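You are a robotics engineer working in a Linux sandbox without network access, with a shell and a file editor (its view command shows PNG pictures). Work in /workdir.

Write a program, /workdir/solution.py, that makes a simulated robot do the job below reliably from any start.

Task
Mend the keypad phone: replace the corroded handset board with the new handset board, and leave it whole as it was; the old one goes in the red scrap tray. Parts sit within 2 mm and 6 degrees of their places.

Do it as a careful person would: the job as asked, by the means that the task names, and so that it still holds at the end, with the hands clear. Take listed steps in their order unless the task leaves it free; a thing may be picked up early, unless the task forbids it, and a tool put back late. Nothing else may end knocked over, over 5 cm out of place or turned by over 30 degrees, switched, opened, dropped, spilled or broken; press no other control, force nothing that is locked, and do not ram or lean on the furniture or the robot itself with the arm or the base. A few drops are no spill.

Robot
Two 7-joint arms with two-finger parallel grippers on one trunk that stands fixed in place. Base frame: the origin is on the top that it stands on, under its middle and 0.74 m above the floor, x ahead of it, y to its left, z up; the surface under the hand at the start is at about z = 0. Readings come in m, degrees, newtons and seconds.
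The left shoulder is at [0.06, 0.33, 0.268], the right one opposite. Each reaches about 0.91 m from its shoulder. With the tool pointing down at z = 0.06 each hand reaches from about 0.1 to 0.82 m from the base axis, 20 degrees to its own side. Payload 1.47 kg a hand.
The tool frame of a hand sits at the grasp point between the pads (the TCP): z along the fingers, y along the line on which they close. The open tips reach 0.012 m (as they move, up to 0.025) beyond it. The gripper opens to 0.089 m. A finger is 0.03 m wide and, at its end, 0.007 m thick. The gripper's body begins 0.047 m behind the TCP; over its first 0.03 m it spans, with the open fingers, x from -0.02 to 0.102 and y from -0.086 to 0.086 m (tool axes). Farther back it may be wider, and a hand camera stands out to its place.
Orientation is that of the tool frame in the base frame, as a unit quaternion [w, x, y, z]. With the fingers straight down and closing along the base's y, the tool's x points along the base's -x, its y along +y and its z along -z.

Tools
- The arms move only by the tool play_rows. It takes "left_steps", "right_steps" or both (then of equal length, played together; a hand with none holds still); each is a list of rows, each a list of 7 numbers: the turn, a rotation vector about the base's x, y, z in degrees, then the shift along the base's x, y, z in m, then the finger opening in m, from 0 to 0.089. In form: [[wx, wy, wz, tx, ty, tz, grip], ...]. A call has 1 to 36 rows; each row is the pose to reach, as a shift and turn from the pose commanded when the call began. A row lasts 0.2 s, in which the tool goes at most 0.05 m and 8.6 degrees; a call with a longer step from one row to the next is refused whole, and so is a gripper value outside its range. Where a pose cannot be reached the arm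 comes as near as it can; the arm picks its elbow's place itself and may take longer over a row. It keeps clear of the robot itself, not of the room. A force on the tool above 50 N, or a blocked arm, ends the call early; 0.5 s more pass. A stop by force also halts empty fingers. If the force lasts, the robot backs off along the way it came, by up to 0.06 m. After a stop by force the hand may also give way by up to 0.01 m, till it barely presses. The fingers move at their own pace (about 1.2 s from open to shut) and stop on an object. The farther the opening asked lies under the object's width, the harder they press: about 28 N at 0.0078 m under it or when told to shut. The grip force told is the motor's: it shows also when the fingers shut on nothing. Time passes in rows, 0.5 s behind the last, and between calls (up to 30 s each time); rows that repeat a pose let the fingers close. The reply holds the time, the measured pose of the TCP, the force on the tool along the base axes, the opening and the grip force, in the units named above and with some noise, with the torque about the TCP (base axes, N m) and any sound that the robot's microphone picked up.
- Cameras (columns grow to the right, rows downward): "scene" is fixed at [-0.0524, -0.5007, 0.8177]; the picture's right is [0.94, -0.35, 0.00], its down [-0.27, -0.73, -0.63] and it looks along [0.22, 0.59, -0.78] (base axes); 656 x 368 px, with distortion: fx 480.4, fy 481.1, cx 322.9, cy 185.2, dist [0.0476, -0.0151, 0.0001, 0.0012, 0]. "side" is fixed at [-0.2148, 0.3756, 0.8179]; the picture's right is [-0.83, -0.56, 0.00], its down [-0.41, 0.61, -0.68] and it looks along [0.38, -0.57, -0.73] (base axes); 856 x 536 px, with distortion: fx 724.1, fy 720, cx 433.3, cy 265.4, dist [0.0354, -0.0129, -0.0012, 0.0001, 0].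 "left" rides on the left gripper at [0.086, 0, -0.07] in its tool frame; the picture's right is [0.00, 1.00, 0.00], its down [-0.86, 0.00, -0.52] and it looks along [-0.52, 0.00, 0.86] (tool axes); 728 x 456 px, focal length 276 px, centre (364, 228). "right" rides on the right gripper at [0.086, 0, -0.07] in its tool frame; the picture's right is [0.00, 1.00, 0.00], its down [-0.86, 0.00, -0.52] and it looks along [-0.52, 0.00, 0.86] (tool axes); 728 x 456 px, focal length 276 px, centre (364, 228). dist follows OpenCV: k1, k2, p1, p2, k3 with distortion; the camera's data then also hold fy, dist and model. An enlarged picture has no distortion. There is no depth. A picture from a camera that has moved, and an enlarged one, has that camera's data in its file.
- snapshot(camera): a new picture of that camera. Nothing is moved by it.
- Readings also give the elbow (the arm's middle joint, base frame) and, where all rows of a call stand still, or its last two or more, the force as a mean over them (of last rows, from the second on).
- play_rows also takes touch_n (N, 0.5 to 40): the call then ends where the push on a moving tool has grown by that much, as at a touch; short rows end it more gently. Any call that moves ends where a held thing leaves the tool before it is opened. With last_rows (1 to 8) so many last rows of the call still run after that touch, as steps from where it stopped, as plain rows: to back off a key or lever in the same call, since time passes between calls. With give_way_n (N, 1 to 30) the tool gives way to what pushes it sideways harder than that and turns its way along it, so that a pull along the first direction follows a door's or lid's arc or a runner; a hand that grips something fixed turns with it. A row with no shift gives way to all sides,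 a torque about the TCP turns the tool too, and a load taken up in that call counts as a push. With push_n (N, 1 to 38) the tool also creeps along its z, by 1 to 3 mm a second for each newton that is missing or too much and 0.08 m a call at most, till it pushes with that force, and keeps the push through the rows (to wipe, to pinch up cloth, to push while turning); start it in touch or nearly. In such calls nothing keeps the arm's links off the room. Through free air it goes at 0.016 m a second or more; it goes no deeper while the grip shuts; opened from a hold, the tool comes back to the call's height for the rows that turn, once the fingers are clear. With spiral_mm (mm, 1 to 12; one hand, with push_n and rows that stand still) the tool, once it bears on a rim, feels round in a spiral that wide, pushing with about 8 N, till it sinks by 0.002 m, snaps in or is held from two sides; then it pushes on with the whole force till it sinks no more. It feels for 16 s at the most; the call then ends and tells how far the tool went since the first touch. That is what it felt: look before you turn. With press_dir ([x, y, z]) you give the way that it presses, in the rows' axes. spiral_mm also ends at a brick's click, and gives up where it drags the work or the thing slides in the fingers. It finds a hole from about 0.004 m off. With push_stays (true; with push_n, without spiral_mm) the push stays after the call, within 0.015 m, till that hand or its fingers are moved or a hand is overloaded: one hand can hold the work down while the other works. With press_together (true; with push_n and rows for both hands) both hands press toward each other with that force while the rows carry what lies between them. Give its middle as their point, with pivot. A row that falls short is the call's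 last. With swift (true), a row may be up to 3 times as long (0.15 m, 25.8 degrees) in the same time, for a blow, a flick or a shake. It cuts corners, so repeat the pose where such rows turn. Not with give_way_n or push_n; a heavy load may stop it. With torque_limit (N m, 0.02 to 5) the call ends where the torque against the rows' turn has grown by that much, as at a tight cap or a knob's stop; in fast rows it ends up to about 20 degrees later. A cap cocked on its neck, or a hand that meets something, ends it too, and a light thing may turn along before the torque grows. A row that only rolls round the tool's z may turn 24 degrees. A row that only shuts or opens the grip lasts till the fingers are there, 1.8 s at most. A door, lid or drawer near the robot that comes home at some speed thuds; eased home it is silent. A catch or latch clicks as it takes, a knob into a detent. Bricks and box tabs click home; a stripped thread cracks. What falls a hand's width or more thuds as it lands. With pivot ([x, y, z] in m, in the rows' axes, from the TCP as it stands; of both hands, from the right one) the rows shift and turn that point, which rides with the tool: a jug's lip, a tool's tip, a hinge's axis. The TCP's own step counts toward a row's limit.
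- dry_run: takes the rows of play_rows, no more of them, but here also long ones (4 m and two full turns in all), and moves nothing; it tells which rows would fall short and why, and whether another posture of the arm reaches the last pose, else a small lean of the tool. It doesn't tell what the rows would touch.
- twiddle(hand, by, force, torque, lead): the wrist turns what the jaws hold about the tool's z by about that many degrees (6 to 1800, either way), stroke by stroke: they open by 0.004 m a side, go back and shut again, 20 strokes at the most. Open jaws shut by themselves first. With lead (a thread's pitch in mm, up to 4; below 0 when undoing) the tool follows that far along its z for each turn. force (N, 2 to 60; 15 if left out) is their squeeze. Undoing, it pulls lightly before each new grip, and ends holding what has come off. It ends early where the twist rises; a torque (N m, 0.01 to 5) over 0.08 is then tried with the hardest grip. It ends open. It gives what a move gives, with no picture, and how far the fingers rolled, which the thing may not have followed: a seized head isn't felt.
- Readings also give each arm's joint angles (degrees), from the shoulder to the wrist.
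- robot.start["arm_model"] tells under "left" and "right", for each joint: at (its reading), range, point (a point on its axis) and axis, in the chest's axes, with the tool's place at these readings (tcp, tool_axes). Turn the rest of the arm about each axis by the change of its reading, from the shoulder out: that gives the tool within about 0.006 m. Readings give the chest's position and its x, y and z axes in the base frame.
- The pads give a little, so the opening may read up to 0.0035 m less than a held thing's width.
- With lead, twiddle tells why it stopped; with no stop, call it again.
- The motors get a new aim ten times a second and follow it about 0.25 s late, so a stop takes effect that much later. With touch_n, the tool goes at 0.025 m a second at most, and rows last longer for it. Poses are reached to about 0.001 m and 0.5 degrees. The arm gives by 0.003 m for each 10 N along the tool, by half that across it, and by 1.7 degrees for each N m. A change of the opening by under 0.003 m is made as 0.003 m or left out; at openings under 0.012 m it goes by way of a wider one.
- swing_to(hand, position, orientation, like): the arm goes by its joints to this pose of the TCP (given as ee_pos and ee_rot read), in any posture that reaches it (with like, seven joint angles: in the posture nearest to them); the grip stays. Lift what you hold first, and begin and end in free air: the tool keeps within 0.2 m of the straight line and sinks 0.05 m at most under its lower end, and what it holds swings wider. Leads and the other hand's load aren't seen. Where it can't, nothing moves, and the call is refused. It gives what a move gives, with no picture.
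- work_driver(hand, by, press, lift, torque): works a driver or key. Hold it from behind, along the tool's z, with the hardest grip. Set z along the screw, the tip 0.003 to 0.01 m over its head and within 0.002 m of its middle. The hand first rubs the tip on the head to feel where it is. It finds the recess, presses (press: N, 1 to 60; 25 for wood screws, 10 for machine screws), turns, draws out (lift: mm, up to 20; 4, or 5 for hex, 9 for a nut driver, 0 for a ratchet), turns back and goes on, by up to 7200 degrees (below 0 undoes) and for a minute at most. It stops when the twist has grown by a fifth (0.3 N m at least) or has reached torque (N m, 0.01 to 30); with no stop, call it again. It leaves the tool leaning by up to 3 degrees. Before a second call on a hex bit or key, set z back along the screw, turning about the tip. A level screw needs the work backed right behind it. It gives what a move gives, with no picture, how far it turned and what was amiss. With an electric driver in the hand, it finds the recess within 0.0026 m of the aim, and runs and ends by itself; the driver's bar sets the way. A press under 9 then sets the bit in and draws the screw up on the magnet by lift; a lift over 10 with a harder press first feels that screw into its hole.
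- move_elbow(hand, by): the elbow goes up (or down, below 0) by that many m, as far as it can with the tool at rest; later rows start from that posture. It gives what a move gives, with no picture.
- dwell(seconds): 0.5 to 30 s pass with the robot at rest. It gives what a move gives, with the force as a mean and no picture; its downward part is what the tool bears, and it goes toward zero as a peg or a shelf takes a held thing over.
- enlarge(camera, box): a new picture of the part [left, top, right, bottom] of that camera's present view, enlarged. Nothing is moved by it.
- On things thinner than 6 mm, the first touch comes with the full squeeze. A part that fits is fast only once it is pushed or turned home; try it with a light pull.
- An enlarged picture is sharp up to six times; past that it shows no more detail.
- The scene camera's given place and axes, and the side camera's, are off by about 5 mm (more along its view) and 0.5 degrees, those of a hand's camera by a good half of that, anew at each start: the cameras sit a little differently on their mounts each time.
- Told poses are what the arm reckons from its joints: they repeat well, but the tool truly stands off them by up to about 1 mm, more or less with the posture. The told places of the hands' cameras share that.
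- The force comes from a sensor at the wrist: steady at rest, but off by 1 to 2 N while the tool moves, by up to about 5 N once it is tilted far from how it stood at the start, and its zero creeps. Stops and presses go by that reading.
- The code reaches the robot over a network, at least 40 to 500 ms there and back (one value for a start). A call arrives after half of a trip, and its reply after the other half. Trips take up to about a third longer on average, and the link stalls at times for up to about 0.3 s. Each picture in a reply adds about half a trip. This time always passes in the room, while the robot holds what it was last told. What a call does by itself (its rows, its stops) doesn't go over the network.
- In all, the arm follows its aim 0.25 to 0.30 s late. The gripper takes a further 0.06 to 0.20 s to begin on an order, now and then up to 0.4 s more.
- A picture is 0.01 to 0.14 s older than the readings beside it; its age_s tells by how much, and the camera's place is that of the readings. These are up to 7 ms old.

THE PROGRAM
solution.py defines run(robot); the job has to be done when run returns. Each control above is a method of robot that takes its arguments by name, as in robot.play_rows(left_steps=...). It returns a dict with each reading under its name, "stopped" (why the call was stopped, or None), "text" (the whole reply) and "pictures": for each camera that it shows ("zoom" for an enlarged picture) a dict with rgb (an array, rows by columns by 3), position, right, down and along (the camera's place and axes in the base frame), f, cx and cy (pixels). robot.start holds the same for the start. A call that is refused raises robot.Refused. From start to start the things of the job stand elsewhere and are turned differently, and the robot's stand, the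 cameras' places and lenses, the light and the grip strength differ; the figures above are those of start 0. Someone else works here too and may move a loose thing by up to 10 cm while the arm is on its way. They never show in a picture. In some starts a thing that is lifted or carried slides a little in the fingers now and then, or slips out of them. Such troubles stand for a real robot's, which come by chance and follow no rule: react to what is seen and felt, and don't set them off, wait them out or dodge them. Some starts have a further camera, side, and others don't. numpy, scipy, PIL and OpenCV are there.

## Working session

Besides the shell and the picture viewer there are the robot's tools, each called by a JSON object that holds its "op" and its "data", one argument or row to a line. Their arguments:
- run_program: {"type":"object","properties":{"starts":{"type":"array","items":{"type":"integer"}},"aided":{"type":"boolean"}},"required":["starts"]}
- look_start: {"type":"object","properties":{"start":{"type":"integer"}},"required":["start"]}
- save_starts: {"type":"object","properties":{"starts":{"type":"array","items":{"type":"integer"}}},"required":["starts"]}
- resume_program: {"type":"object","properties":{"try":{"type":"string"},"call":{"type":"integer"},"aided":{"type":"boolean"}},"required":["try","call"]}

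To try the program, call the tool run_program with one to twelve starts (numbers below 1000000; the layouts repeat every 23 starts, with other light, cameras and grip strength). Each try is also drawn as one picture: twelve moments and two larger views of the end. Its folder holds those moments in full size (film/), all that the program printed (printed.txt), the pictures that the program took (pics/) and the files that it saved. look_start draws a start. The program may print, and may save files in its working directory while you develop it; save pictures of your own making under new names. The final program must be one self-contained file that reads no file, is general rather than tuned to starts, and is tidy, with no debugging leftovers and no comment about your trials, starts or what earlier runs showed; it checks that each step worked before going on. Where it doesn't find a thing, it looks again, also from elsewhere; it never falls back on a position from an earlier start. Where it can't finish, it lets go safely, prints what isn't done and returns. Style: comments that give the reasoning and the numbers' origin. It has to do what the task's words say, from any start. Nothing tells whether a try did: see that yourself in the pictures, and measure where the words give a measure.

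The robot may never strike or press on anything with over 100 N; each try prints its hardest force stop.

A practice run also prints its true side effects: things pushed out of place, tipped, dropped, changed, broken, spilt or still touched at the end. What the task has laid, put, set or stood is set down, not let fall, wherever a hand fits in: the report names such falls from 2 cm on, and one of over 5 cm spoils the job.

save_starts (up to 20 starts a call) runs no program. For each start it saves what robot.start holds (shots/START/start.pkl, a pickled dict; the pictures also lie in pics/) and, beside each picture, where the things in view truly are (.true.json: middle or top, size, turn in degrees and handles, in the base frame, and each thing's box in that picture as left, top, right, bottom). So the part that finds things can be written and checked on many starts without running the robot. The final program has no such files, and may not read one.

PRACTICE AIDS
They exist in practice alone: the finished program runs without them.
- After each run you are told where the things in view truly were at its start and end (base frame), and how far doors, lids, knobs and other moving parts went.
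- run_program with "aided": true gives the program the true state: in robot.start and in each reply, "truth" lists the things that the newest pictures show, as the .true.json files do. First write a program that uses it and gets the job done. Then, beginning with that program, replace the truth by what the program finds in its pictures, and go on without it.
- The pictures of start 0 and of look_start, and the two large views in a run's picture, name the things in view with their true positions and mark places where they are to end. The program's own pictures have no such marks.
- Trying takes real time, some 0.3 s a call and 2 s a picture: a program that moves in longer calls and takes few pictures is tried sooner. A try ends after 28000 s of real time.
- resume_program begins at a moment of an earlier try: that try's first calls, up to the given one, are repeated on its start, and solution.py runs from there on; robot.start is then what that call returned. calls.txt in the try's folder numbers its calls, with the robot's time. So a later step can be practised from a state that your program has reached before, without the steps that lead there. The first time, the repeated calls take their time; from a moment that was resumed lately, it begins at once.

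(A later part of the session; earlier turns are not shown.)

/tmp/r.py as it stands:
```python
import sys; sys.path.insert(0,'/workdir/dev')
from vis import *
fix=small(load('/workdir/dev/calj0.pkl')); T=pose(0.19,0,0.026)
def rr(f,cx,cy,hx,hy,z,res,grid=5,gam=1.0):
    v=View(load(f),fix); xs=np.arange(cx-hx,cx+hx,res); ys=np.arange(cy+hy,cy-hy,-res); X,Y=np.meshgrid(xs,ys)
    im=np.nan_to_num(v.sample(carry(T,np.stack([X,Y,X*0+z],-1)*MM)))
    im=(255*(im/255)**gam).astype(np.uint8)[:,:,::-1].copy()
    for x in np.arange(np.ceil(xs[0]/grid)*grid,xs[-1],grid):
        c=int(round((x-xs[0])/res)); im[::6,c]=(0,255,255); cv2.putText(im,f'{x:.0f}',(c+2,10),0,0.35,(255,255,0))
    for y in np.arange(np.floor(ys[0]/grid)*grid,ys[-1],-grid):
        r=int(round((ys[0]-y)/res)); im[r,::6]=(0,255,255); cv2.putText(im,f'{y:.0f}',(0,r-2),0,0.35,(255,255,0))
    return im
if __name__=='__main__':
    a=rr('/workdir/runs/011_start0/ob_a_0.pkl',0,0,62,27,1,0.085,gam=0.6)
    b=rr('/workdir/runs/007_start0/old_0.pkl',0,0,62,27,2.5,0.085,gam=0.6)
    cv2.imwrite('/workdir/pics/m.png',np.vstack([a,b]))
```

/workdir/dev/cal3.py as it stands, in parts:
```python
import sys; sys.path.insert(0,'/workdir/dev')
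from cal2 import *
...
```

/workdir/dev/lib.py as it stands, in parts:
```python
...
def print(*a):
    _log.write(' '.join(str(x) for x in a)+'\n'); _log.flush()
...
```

View /workdir/pics/m.png

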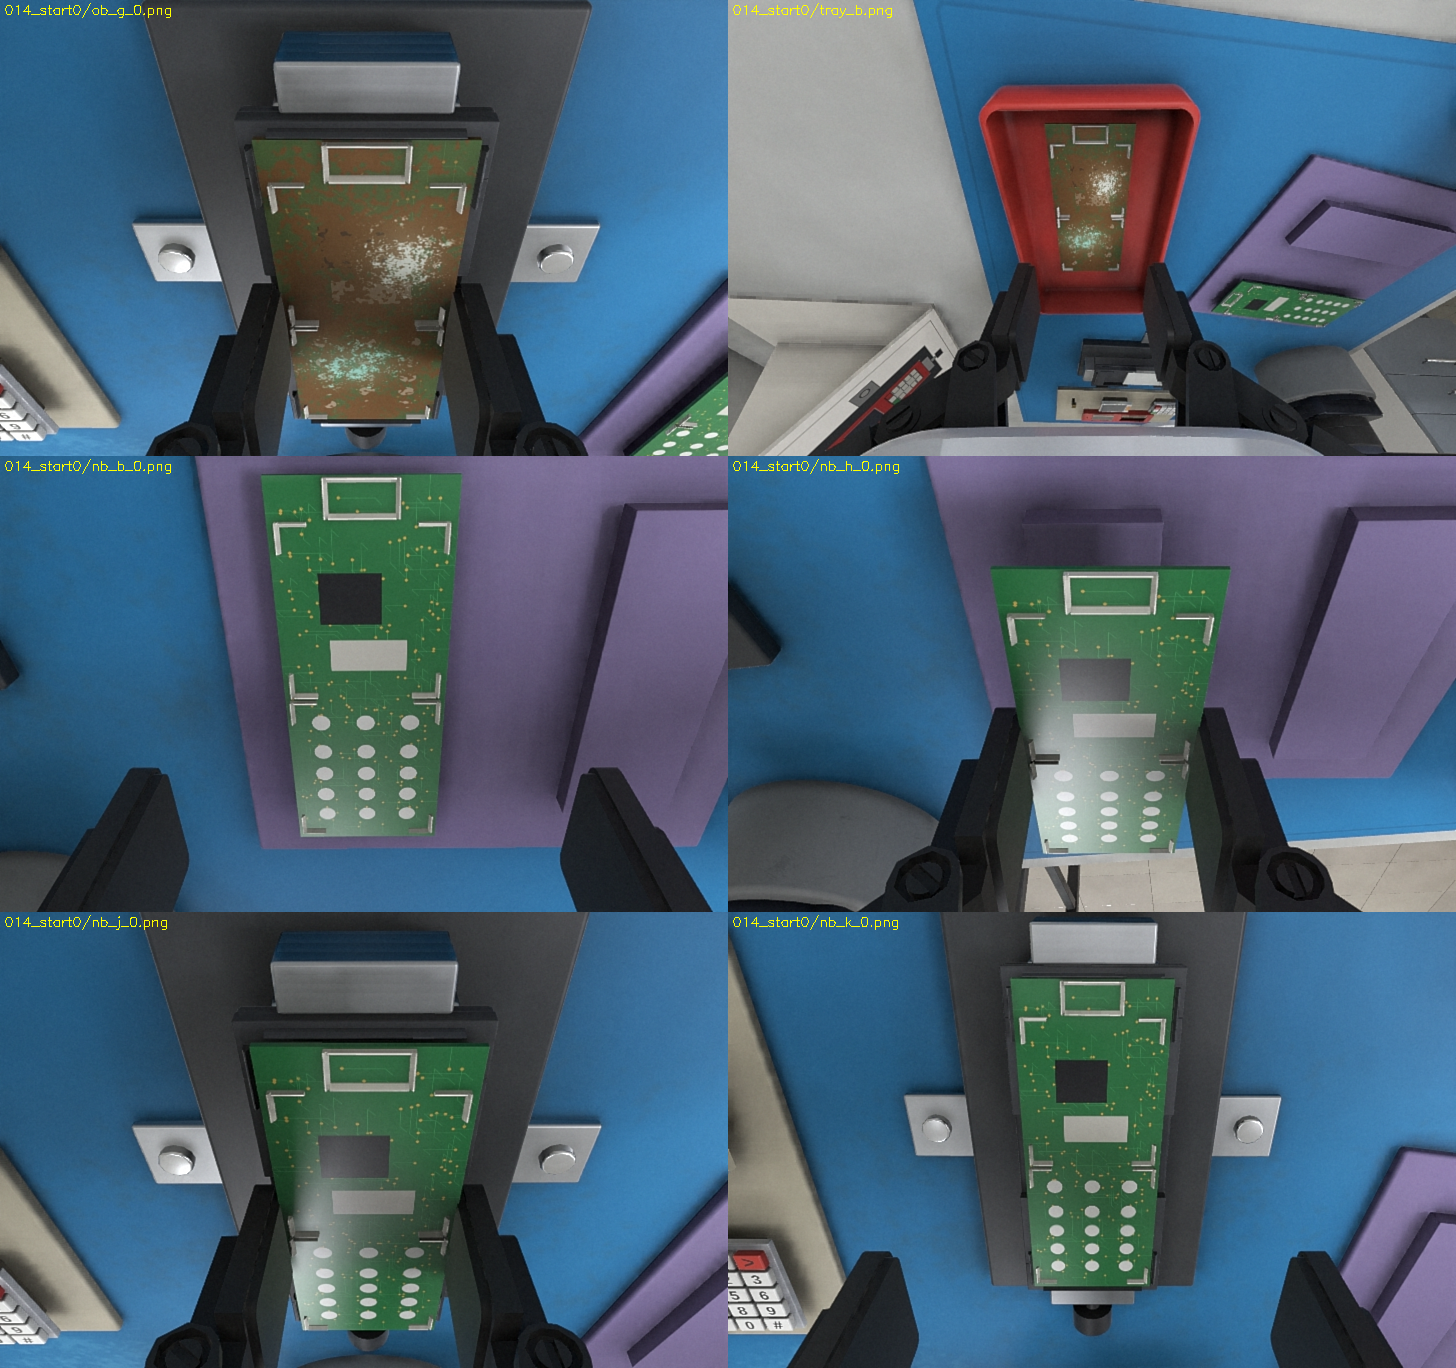

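```bash
cd /workdir; cat > /tmp/r2.py <<'E'
import sys; sys.path.insert(0,'/tmp')
from r import *
a=rr('/workdir/runs/006_start0/in_2.pkl',21,0,26,22,5,0.075,gam=0.8)
b=rr('/workdir/runs/006_start0/in_3.pkl',-27,0,26,22,8,0.075,gam=0.8)
c=rr('/workdir/runs/006_start0/in2_0.pkl',49,0,13,11,5,0.0375,grid=2,gam=0.8)
d=rr('/workdir/runs/007_start0/cap_g_0.pkl',49,0,13,11,5,0.0375,grid=2,gam=0.8)
h=min(x.shape[0] for x in(a,b,c,d)); w=min(x.shape[1] for x in(a,b,c,d))
cv2.imwrite('/workdir/pics/m.png',np.vstack([np.hstack([b[:h,:w],a[:h,:w]]),np.hstack([c[:h,:w],d[:h,:w]])]))
E
python3 /tmp/r2.py
```

```text
(no output)
```

View /workdir/pics/m.png

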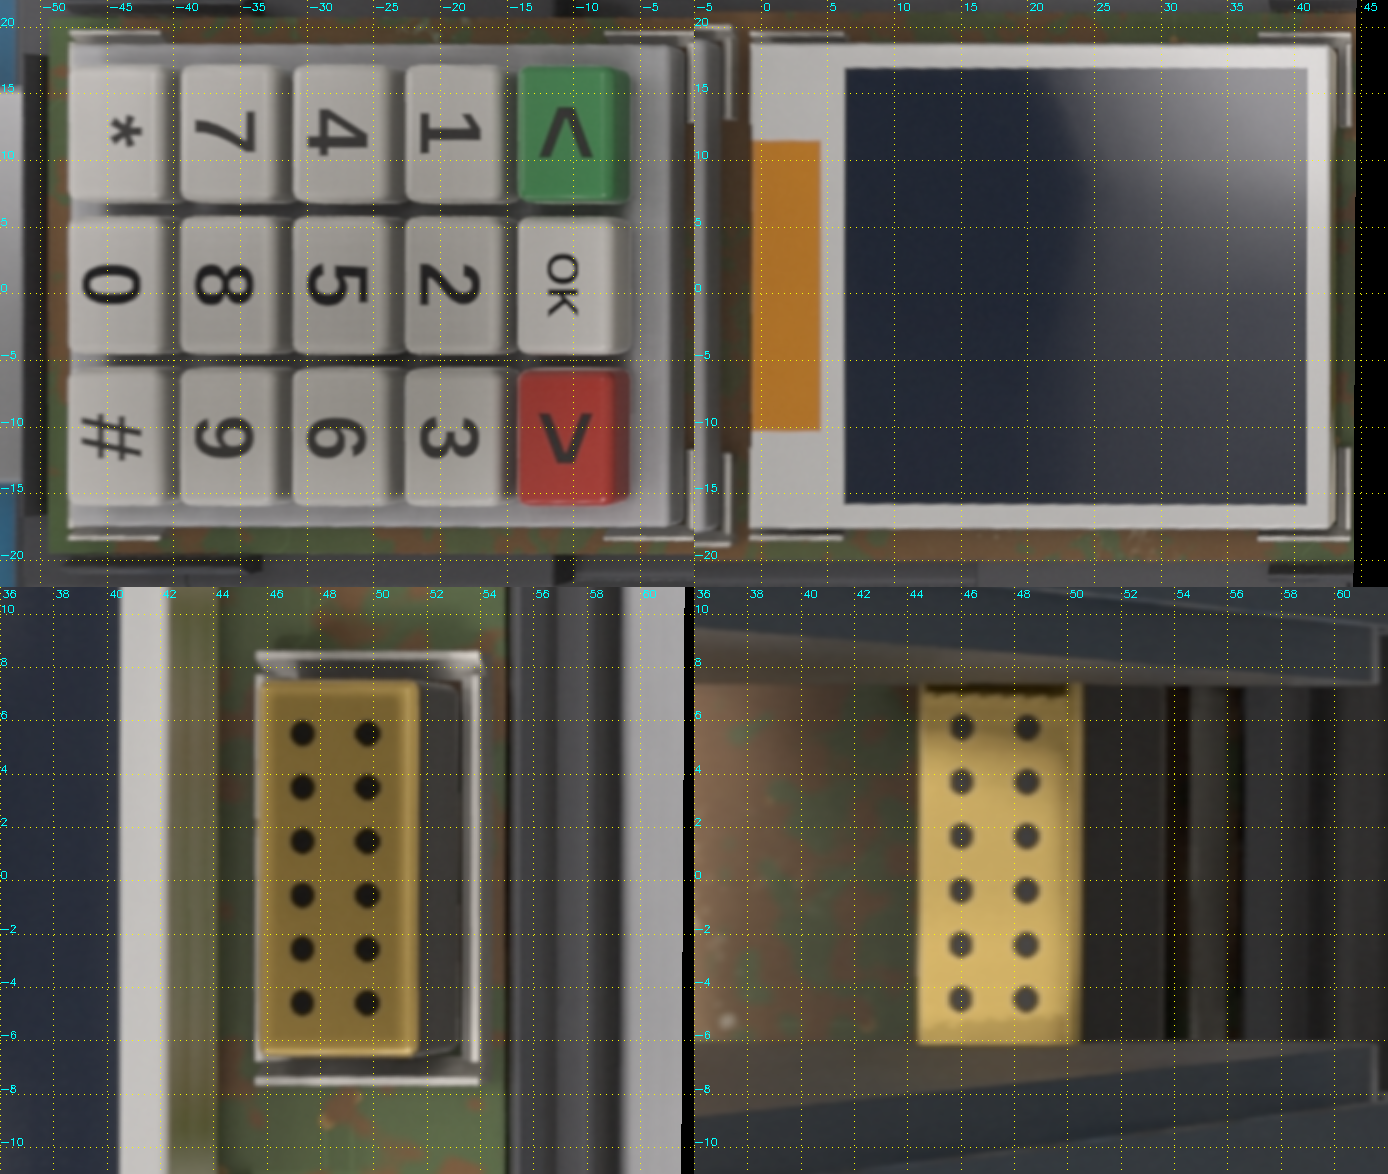

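```bash
cd /workdir; cat > /tmp/g.py <<'E'
import cv2,numpy as np
fs=['runs/008_start0/f89.png','runs/008_start0/f50.png','runs/008_start1/f50.png','runs/008_start2/f50.png','runs/008_start3/f50.png','runs/008_start3/f89.png']
im=[(255*(cv2.imread(f)/255)**0.55).astype(np.uint8) for f in fs]
cv2.imwrite('pics/m.png',np.vstack([np.hstack(im[i:i+2]) for i in (0,2,4)]))
E
python3 /tmp/g.py; cat dev/e6.py
```

```text
def run(robot):
    L=Arm(robot,'left'); R=Arm(robot,'right')
    L.go([0.42,0.1,0.36]); L.go([0.33,0.52,0.36],ori(40),step=0.045)
    R.go([0.27,-0.15,0.30])
    o=robot.swing_to(hand='right',position=[0.2,-0.02,0.22],orientation=R2q(ori(180)),like=[66,-20,0,145,0,55,66]); R.show(o,'swing'); R.sync(o)
    k=0
    def view(p,r,half,P=(0.19,0,0.033)):
        nonlocal k
        R.go(p,r,hold=1)
        o=robot.snapshot(camera='right'); pic=o['pictures']['right']; pic['o']={a:b for a,b in o.items() if a.startswith('right')}; save(f'v{k:02d}',pic)
        u,v=proj(pic,P); hh=half*456/728
        o=robot.enlarge(camera='right',box=[int(max(0,u-half)),int(max(0,v-hh)),int(u+half),int(v+hh)]); pic=o['pictures']['zoom']; pic['o']={a:b for a,b in o.items() if a.startswith('right')}; save(f'z{k:02d}',pic)
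        k+=1
    view([0.19,0,0.17],ori(180),150)
    for yaw in (180,135,90,225,270): view([0.19,0,0.11],ori(yaw),190)
    view([0.17,0,0.08],ori(180),210)
    view([0.17,0.04,0.11],ori(180),200)
    view([0.17,-0.04,0.11],ori(180),200)
    view([0.14,0,0.12],ori(180,15),200)
    view([0.22,0,0.10],ori(180,-15),200)
    R.go([0.2,0.215,0.12],ori(180)); R.go([0.2,0.215,0.07])
    for g in (0.089,0.05,0.02):
        R.go(g=g,hold=2)
        o=robot.enlarge(camera='right',box=[204,200,524,400] if g>0.06 else [264,230,464,355]); pic=o['pictures']['zoom']; pic['o']={a:b for a,b in o.items() if a.startswith('right')}; save(f'f{int(g*1000)}',pic)
    R.go([0.2,0.215,0.12]);R.go([0.19,0,0.12]); R.go([0.19,0,0.07],tag='at')
    for d in [(0.0003,0,0)]*3+[(-0.0003,0,0)]*4+[(0,0.0003,0)]*3+[(0,-0.0003,0)]*4+[(0,0,-0.0003)]*3+[(0,0,0.0003)]*4:
        R.by(d,tag=str((R.p+d).round(4)))
    for i in (1,2,3,2,1,0): R.go(R=ori(180+0.15*i),tag=f'yaw {0.15*i:.2f}')
    for i in (1,2,3,2,1,0): R.go(R=ori(180,0.15*i),tag=f'pitch {0.15*i:.2f}')
```

View /workdir/pics/m.png

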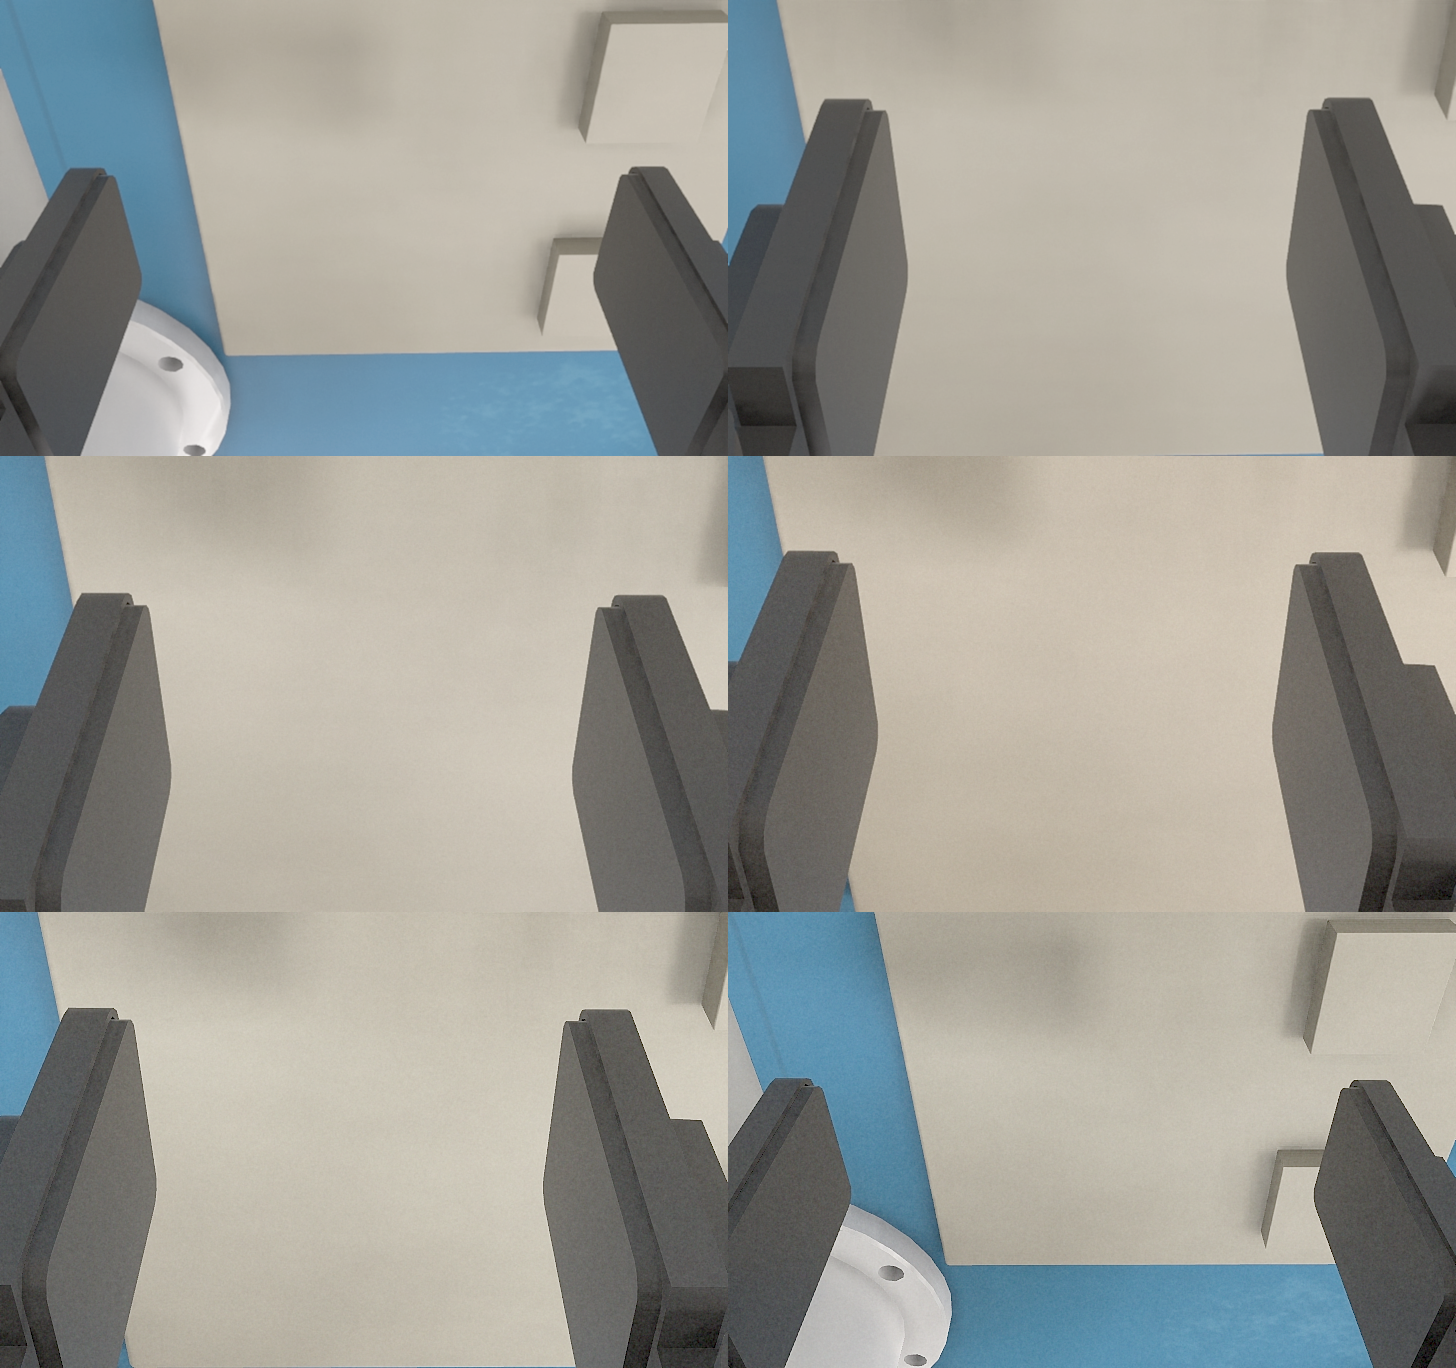

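```bash
cd /workdir; cat > dev/core.py <<'E'
import cv2
import numpy as np
from scipy.spatial.transform import Rotation

inv = np.linalg.inv


# ---------------------------------------------------------------- poses (4 x 4, mm, degrees)

def pose(x=0.0, y=0.0, z=0.0, yaw=0.0, pitch=0.0, roll=0.0):
    matrix = np.eye(4)
    matrix[:3, :3] = Rotation.from_euler("ZYX", [yaw, pitch, roll], degrees=True).as_matrix()
    matrix[:3, 3] = x, y, z
    return matrix


def carry(frame, points):
    """Points given in a frame, in the axes that the frame itself is given in."""
    return np.asarray(points, float) @ frame[:3, :3].T + frame[:3, 3]


def turn_between(start, end):
    """The rotation vector, about the base's axes, that leads from one pose to another."""
    return Rotation.from_matrix(end[:3, :3] @ start[:3, :3].T).as_rotvec(degrees=True)


def moved(frame, shift=(0, 0, 0), turn=(0, 0, 0)):
    """A pose shifted along and turned about the base's axes."""
    result = frame.copy()
    result[:3, :3] = Rotation.from_rotvec(turn, degrees=True).as_matrix() @ frame[:3, :3]
    result[:3, 3] += shift
    return result


def heading(frame):
    return np.degrees(np.arctan2(frame[1, 0], frame[0, 0]))


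def tilt(frame):
    return np.degrees(np.arccos(np.clip(frame[2, 2], -1, 1)))


def level(frame):
    return pose(*frame[:3, 3], yaw=heading(frame))


# ---------------------------------------------------------------- what things look like
LIGHT = np.array([1, 1, 1]) / 3
DARK = -LIGHT
RED = np.array([1, -1, 0])
GREEN = np.array([-0.5, 1, -0.5])
AMBER = np.array([1, 0, -1])
OLIVE = np.array([0, 1, -1])

PROBE = np.dtype([("at", float, 3), ("along", float, 3), ("out", float, 3),
                  ("tint", float, 3), ("size", float), ("wall", float)])


def edge(start, end, out, tint, size, wall=0.0):
    start, end = np.array(start, float), np.array(end, float)
    count = int(np.clip(np.linalg.norm(end - start) / 4, 1, 10))
    step = (end - start) / count
    return np.array([(start + (i + 0.5) * step, 0.35 * step, out, tint, size, wall)
                     for i in range(count)], PROBE)


def patch(x, y, z, length, width, tint, wall=0.0):
    middle, size = np.array([x, y, z]), min(length, width)
    sides = []
    for out, depth, span in (((1, 0, 0), length, width), ((0, 1, 0), width, length)):
        half = np.cross((0, 0, 1), out) * (span / 2 - size / 10)
        for out in (np.array(out), -np.array(out)):
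            centre = middle + out * depth / 2
            sides.append(edge(centre - half, centre + half, out, tint, size, wall))
    return np.concatenate(sides)


class View:
    def __init__(self, picture, mount_error):
        self.rgb = cv2.GaussianBlur(picture["rgb"].astype(np.float32), (0, 0), 0.8)
        self.focal = picture["f"]
        self.centre = np.array([picture["cx"], picture["cy"]]) - 0.5
        told = pose(*np.multiply(picture["position"], 1000))
        told[:3, :3] = Rotation.from_matrix(
            np.transpose([picture["right"], picture["down"], picture["along"]])).as_matrix()
        self.camera = told @ mount_error

    def colours(self, points):
        local = carry(inv(self.camera), points)
        pixels = self.centre + self.focal * local[..., :2] / np.maximum(local[..., 2:], 1)
        rows = pixels.reshape(-1, points.shape[-2], 2).astype(np.float32)
        return cv2.remap(self.rgb, rows, None, cv2.INTER_LINEAR,
                         borderValue=(np.nan,) * 3).reshape(points.shape)

    def outline(self, probes, frame):
        """Where a wall faces the camera, the outline runs along its foot."""
        eye = carry(inv(frame), self.camera[:3, 3])
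        facing = np.sum((eye - probes["at"]) * probes["out"], 1) * probes["wall"] > 0
        return probes["at"] - np.outer(facing * np.abs(probes["wall"]), (0, 0, 1))

    def candidates(self, probes, frame, span, swing, grain, count):
        probes = probes[probes["size"] >= 2 * grain]
        cell = grain / 1.5
        radius = np.hypot(*probes["at"][:, :2].T).max()
        top = probes["at"][:, 2].max()
        reach, margin = int(span / cell) + 1, int((radius + grain) / cell) + 2
        ticks = np.arange(-reach - margin, reach + margin + 1) * cell
        grid = np.stack(np.broadcast_arrays(ticks[:, None], ticks, top), -1)
        plan = cv2.GaussianBlur(self.colours(carry(frame, grid)), (0, 0), 0.6)
        tints, which = np.unique(probes["tint"], axis=0, return_inverse=True)
        layers = [plan @ tint.astype(np.float32) for tint in tints]
        side = 2 * reach + 1
        steps = int(np.ceil(np.radians(swing) * radius / grain))
        found = []
        for yaw in np.linspace(-swing, swing, 2 * steps + 1):
            inner, outer = (np.rint(carry(pose(yaw=yaw), probes["at"] + way * grain * probes["out"])
                                    / cell).astype(int) + margin for way in (-1, 1))
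            score = np.zeros((side, side), np.float32)
            for k, (a, b, _), (c, d, _) in zip(which.ravel(), inner, outer):
                step = layers[k][a:a + side, b:b + side] - layers[k][c:c + side, d:d + side]
                score += np.fmax(step, 0) ** 2 / (np.fmax(step, 0) ** 2 + 20 ** 2)
            score = cv2.GaussianBlur(score, (0, 0), 1)
            i, j = np.unravel_index(score.argmax(), score.shape)
            found.append((score[i, j] / len(probes), (i - reach) * cell, (j - reach) * cell, yaw))
        picked = []
        for score, x, y, yaw in sorted(found, reverse=True):
            if all(np.hypot(x - u, y - v) > 4 * grain or np.cos(np.radians(yaw - w)) < 0.8
                   for _, u, v, w in picked):
                picked.append((score, x, y, yaw))
        return [(s, frame @ pose(x, y, 0, yaw)) for s, x, y, yaw in picked[:count]]

    def edge_offsets(self, probes, frame, reach):
        at = carry(frame, self.outline(probes, frame))
        along, out = probes["along"] @ frame[:3, :3].T, probes["out"] @ frame[:3, :3].T
        pixel = np.linalg.norm(frame[:3, 3] - self.camera[:3, 3]) / self.focal
        gap = max(reach / 4, 1.5 * pixel)
        offsets = np.linspace(-reach, reach, 33)
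        lines = at[:, None] + np.linspace(-1, 1, 7)[:, None] * along[:, None]
        inner, outer = (np.einsum("pasc,pc->ps", self.colours(
            lines[:, :, None] + (offsets + way * gap)[:, None] * out[:, None, None]),
            probes["tint"]) / 7 for way in (-1, 1))
        steps = np.nan_to_num(inner - outer)
        peak, where = steps.max(1), steps.argmax(1)
        weight = np.fmax(steps - 0.7 * peak[:, None], 0) * (
            np.abs(offsets - offsets[where, None]) < 2 * gap)
        offset = weight @ offsets / (weight.sum(1) + 1e-9)
        return at, along, out, offset, (peak > 8) & (where > 0) & (where < 32)

    def fit(self, probes, guess, grain, lean=3.0, swing=10.0):
        frame = guess
        eye = self.camera[:3, 3]
        for reach in np.array([1.5, 1, 0.5, 0.5, 0.22, 0.22]) * grain:
            used = probes[probes["size"] >= 4 / 3 * reach]
            at, along, out, offset, seen = self.edge_offsets(used, frame, reach)
            normal = np.cross(at + offset[:, None] * out - eye, along)
            normal /= np.linalg.norm(normal, axis=1, keepdims=True)
            effect = np.hstack([normal, np.radians(np.cross(at - frame[:3, 3], normal))])
            error = offset * np.sum(normal * out, 1)
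            prior = np.diag((reach / 4 / np.array([20, 20, 20, lean, lean, swing])) ** 2)
            back = np.r_[guess[:3, 3] - frame[:3, 3], turn_between(frame, guess)]
            change = np.zeros(6)
            for scale in np.array([1, 0.5, 0.25, 0.25, 0.25]) * reach:
                weighted = effect.T * seen / (1 + ((effect @ change - error) / scale) ** 2)
                change = np.linalg.solve(weighted @ effect + prior, weighted @ error + prior @ back)
            frame = moved(frame, change[:3], change[3:])
        self.res = np.where(seen, (error - effect @ change) / np.sum(normal * out, 1), np.nan); self.used = used
        return frame, np.mean(seen & (np.abs(effect @ change - error) < reach / 2))
E
cat > dev/vt.py <<'E'
import sys,pickle,time; sys.path.insert(0,'/workdir/dev')
from core import *
np.set_printoptions(precision=2,suppress=True,linewidth=220)
def load(f): return pickle.load(open(f,'rb'))
def un(T): return np.r_[T[:3,3],Rotation.from_matrix(T[:3,:3]).as_euler('ZYX',degrees=True)]
MOUNT=pose(86.2,0,-70.3)@pose(pitch=-31.13)@pose(yaw=90)
def draw(v,probes,T,name=None,hx=None,res=0.08,z=None):
    r=np.abs(probes['at'][:,:2]).max(0)+4; z=probes['at'][:,2].max() if z is None else z
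    xs=np.arange(-r[0],r[0],res); ys=np.arange(r[1],-r[1],-res); X,Y=np.meshgrid(xs,ys)
    im=np.nan_to_num(v.colours(carry(T,np.stack([X,Y,X*0+z],-1)))).astype(np.uint8)[:,:,::-1].copy()
    for x in np.arange(-(r[0]//5)*5,r[0],5): c=int((x+r[0])/res); im[::8,min(c,len(xs)-1)]=(0,255,255); cv2.putText(im,f'{x:.0f}',(c+2,10),0,0.35,(255,255,0))
    for y in np.arange(-(r[1]//5)*5,r[1],5): c=int((r[1]-y)/res); im[min(c,len(ys)-1),::8]=(0,255,255); cv2.putText(im,f'{y:.0f}',(0,c-2),0,0.35,(255,255,0))
    for p in probes:
        a,b=[(int((q[0]+r[0])/res),int((r[1]-q[1])/res)) for q in (p['at']-p['along'],p['at']+p['along'])]; cv2.line(im,a,b,(255,0,255),1)
    if name: cv2.imwrite(name,im)
    return im
E
cat > /tmp/t.py <<'E'
import sys; sys.path.insert(0,'/workdir/dev')
from vt import *
print(MOUNT)
v=View(load('/workdir/runs/014_start0/nb_b_0.pkl'),np.eye(4))
B=patch(0,0,1,108,42,GREEN,1)
t=time.time(); c=v.candidates(B,pose(108,-139,14),20,30,2,3); print(time.time()-t,[(s,un(T)) for s,T in c])
T,q=v.fit(B,c[0][1],2); print(un(T),q,v.res,time.time()-t)
a=draw(v,B,T)
v=View(load('/workdir/runs/014_start0/nb_k_0.pkl'),np.eye(4))
T,q=v.fit(B,pose(190,0,26),3);T,q=v.fit(B,T,2); print(un(T),q,v.res,time.time()-t)
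cv2.imwrite('/workdir/pics/m.png',np.vstack([a,draw(v,B,T)]))
E
python3 /tmp/t.py
```

```text
[[  0.    -0.86  -0.52  86.2 ]
 [  1.     0.     0.     0.  ]
 [  0.    -0.52   0.86 -70.3 ]
 [  0.     0.     0.     1.  ]]
0.019581079483032227 [(np.float32(0.5053908), array([ 108., -139.,   14.,   -6.,    0.,    0.])), (np.float32(0.17222363), array([  93.33, -149.67,   14.  ,   14.  ,    0.  ,    0.  ])), (np.float32(0.16307087), array([ 101.33, -152.33,   14.  ,  -30.  ,    0.  ,    0.  ]))]
[ 103.11 -138.08    9.19   -7.69    0.32    0.28] 1.0 [-0.11 -0.09  0.06  0.07  0.07  0.06 -0.11 -0.1   0.06 -0.02 -0.03 -0.06 -0.04 -0.02 -0.01  0.04 -0.02 -0.03 -0.02 -0.01 -0.    0.06  0.02  0.01  0.04  0.06 -0.02 -0.01 -0.03 -0.03  0.    0.06  0.03  0.04  0.02  0.05] 0.03113532066345215
[185.48   0.1   21.44  -0.09   0.3    0.13] 1.0 [-0.12 -0.13  0.07  0.07  0.07  0.1  -0.13 -0.12  0.15 -0.04 -0.04 -0.04 -0.04 -0.03 -0.02  0.08 -0.02 -0.03 -0.03 -0.01  0.01  0.12  0.03 -0.    0.02  0.11 -0.   -0.04 -0.05 -0.03  0.04  0.13  0.03 -0.02  0.03  0.15] 0.20115351676940918
```

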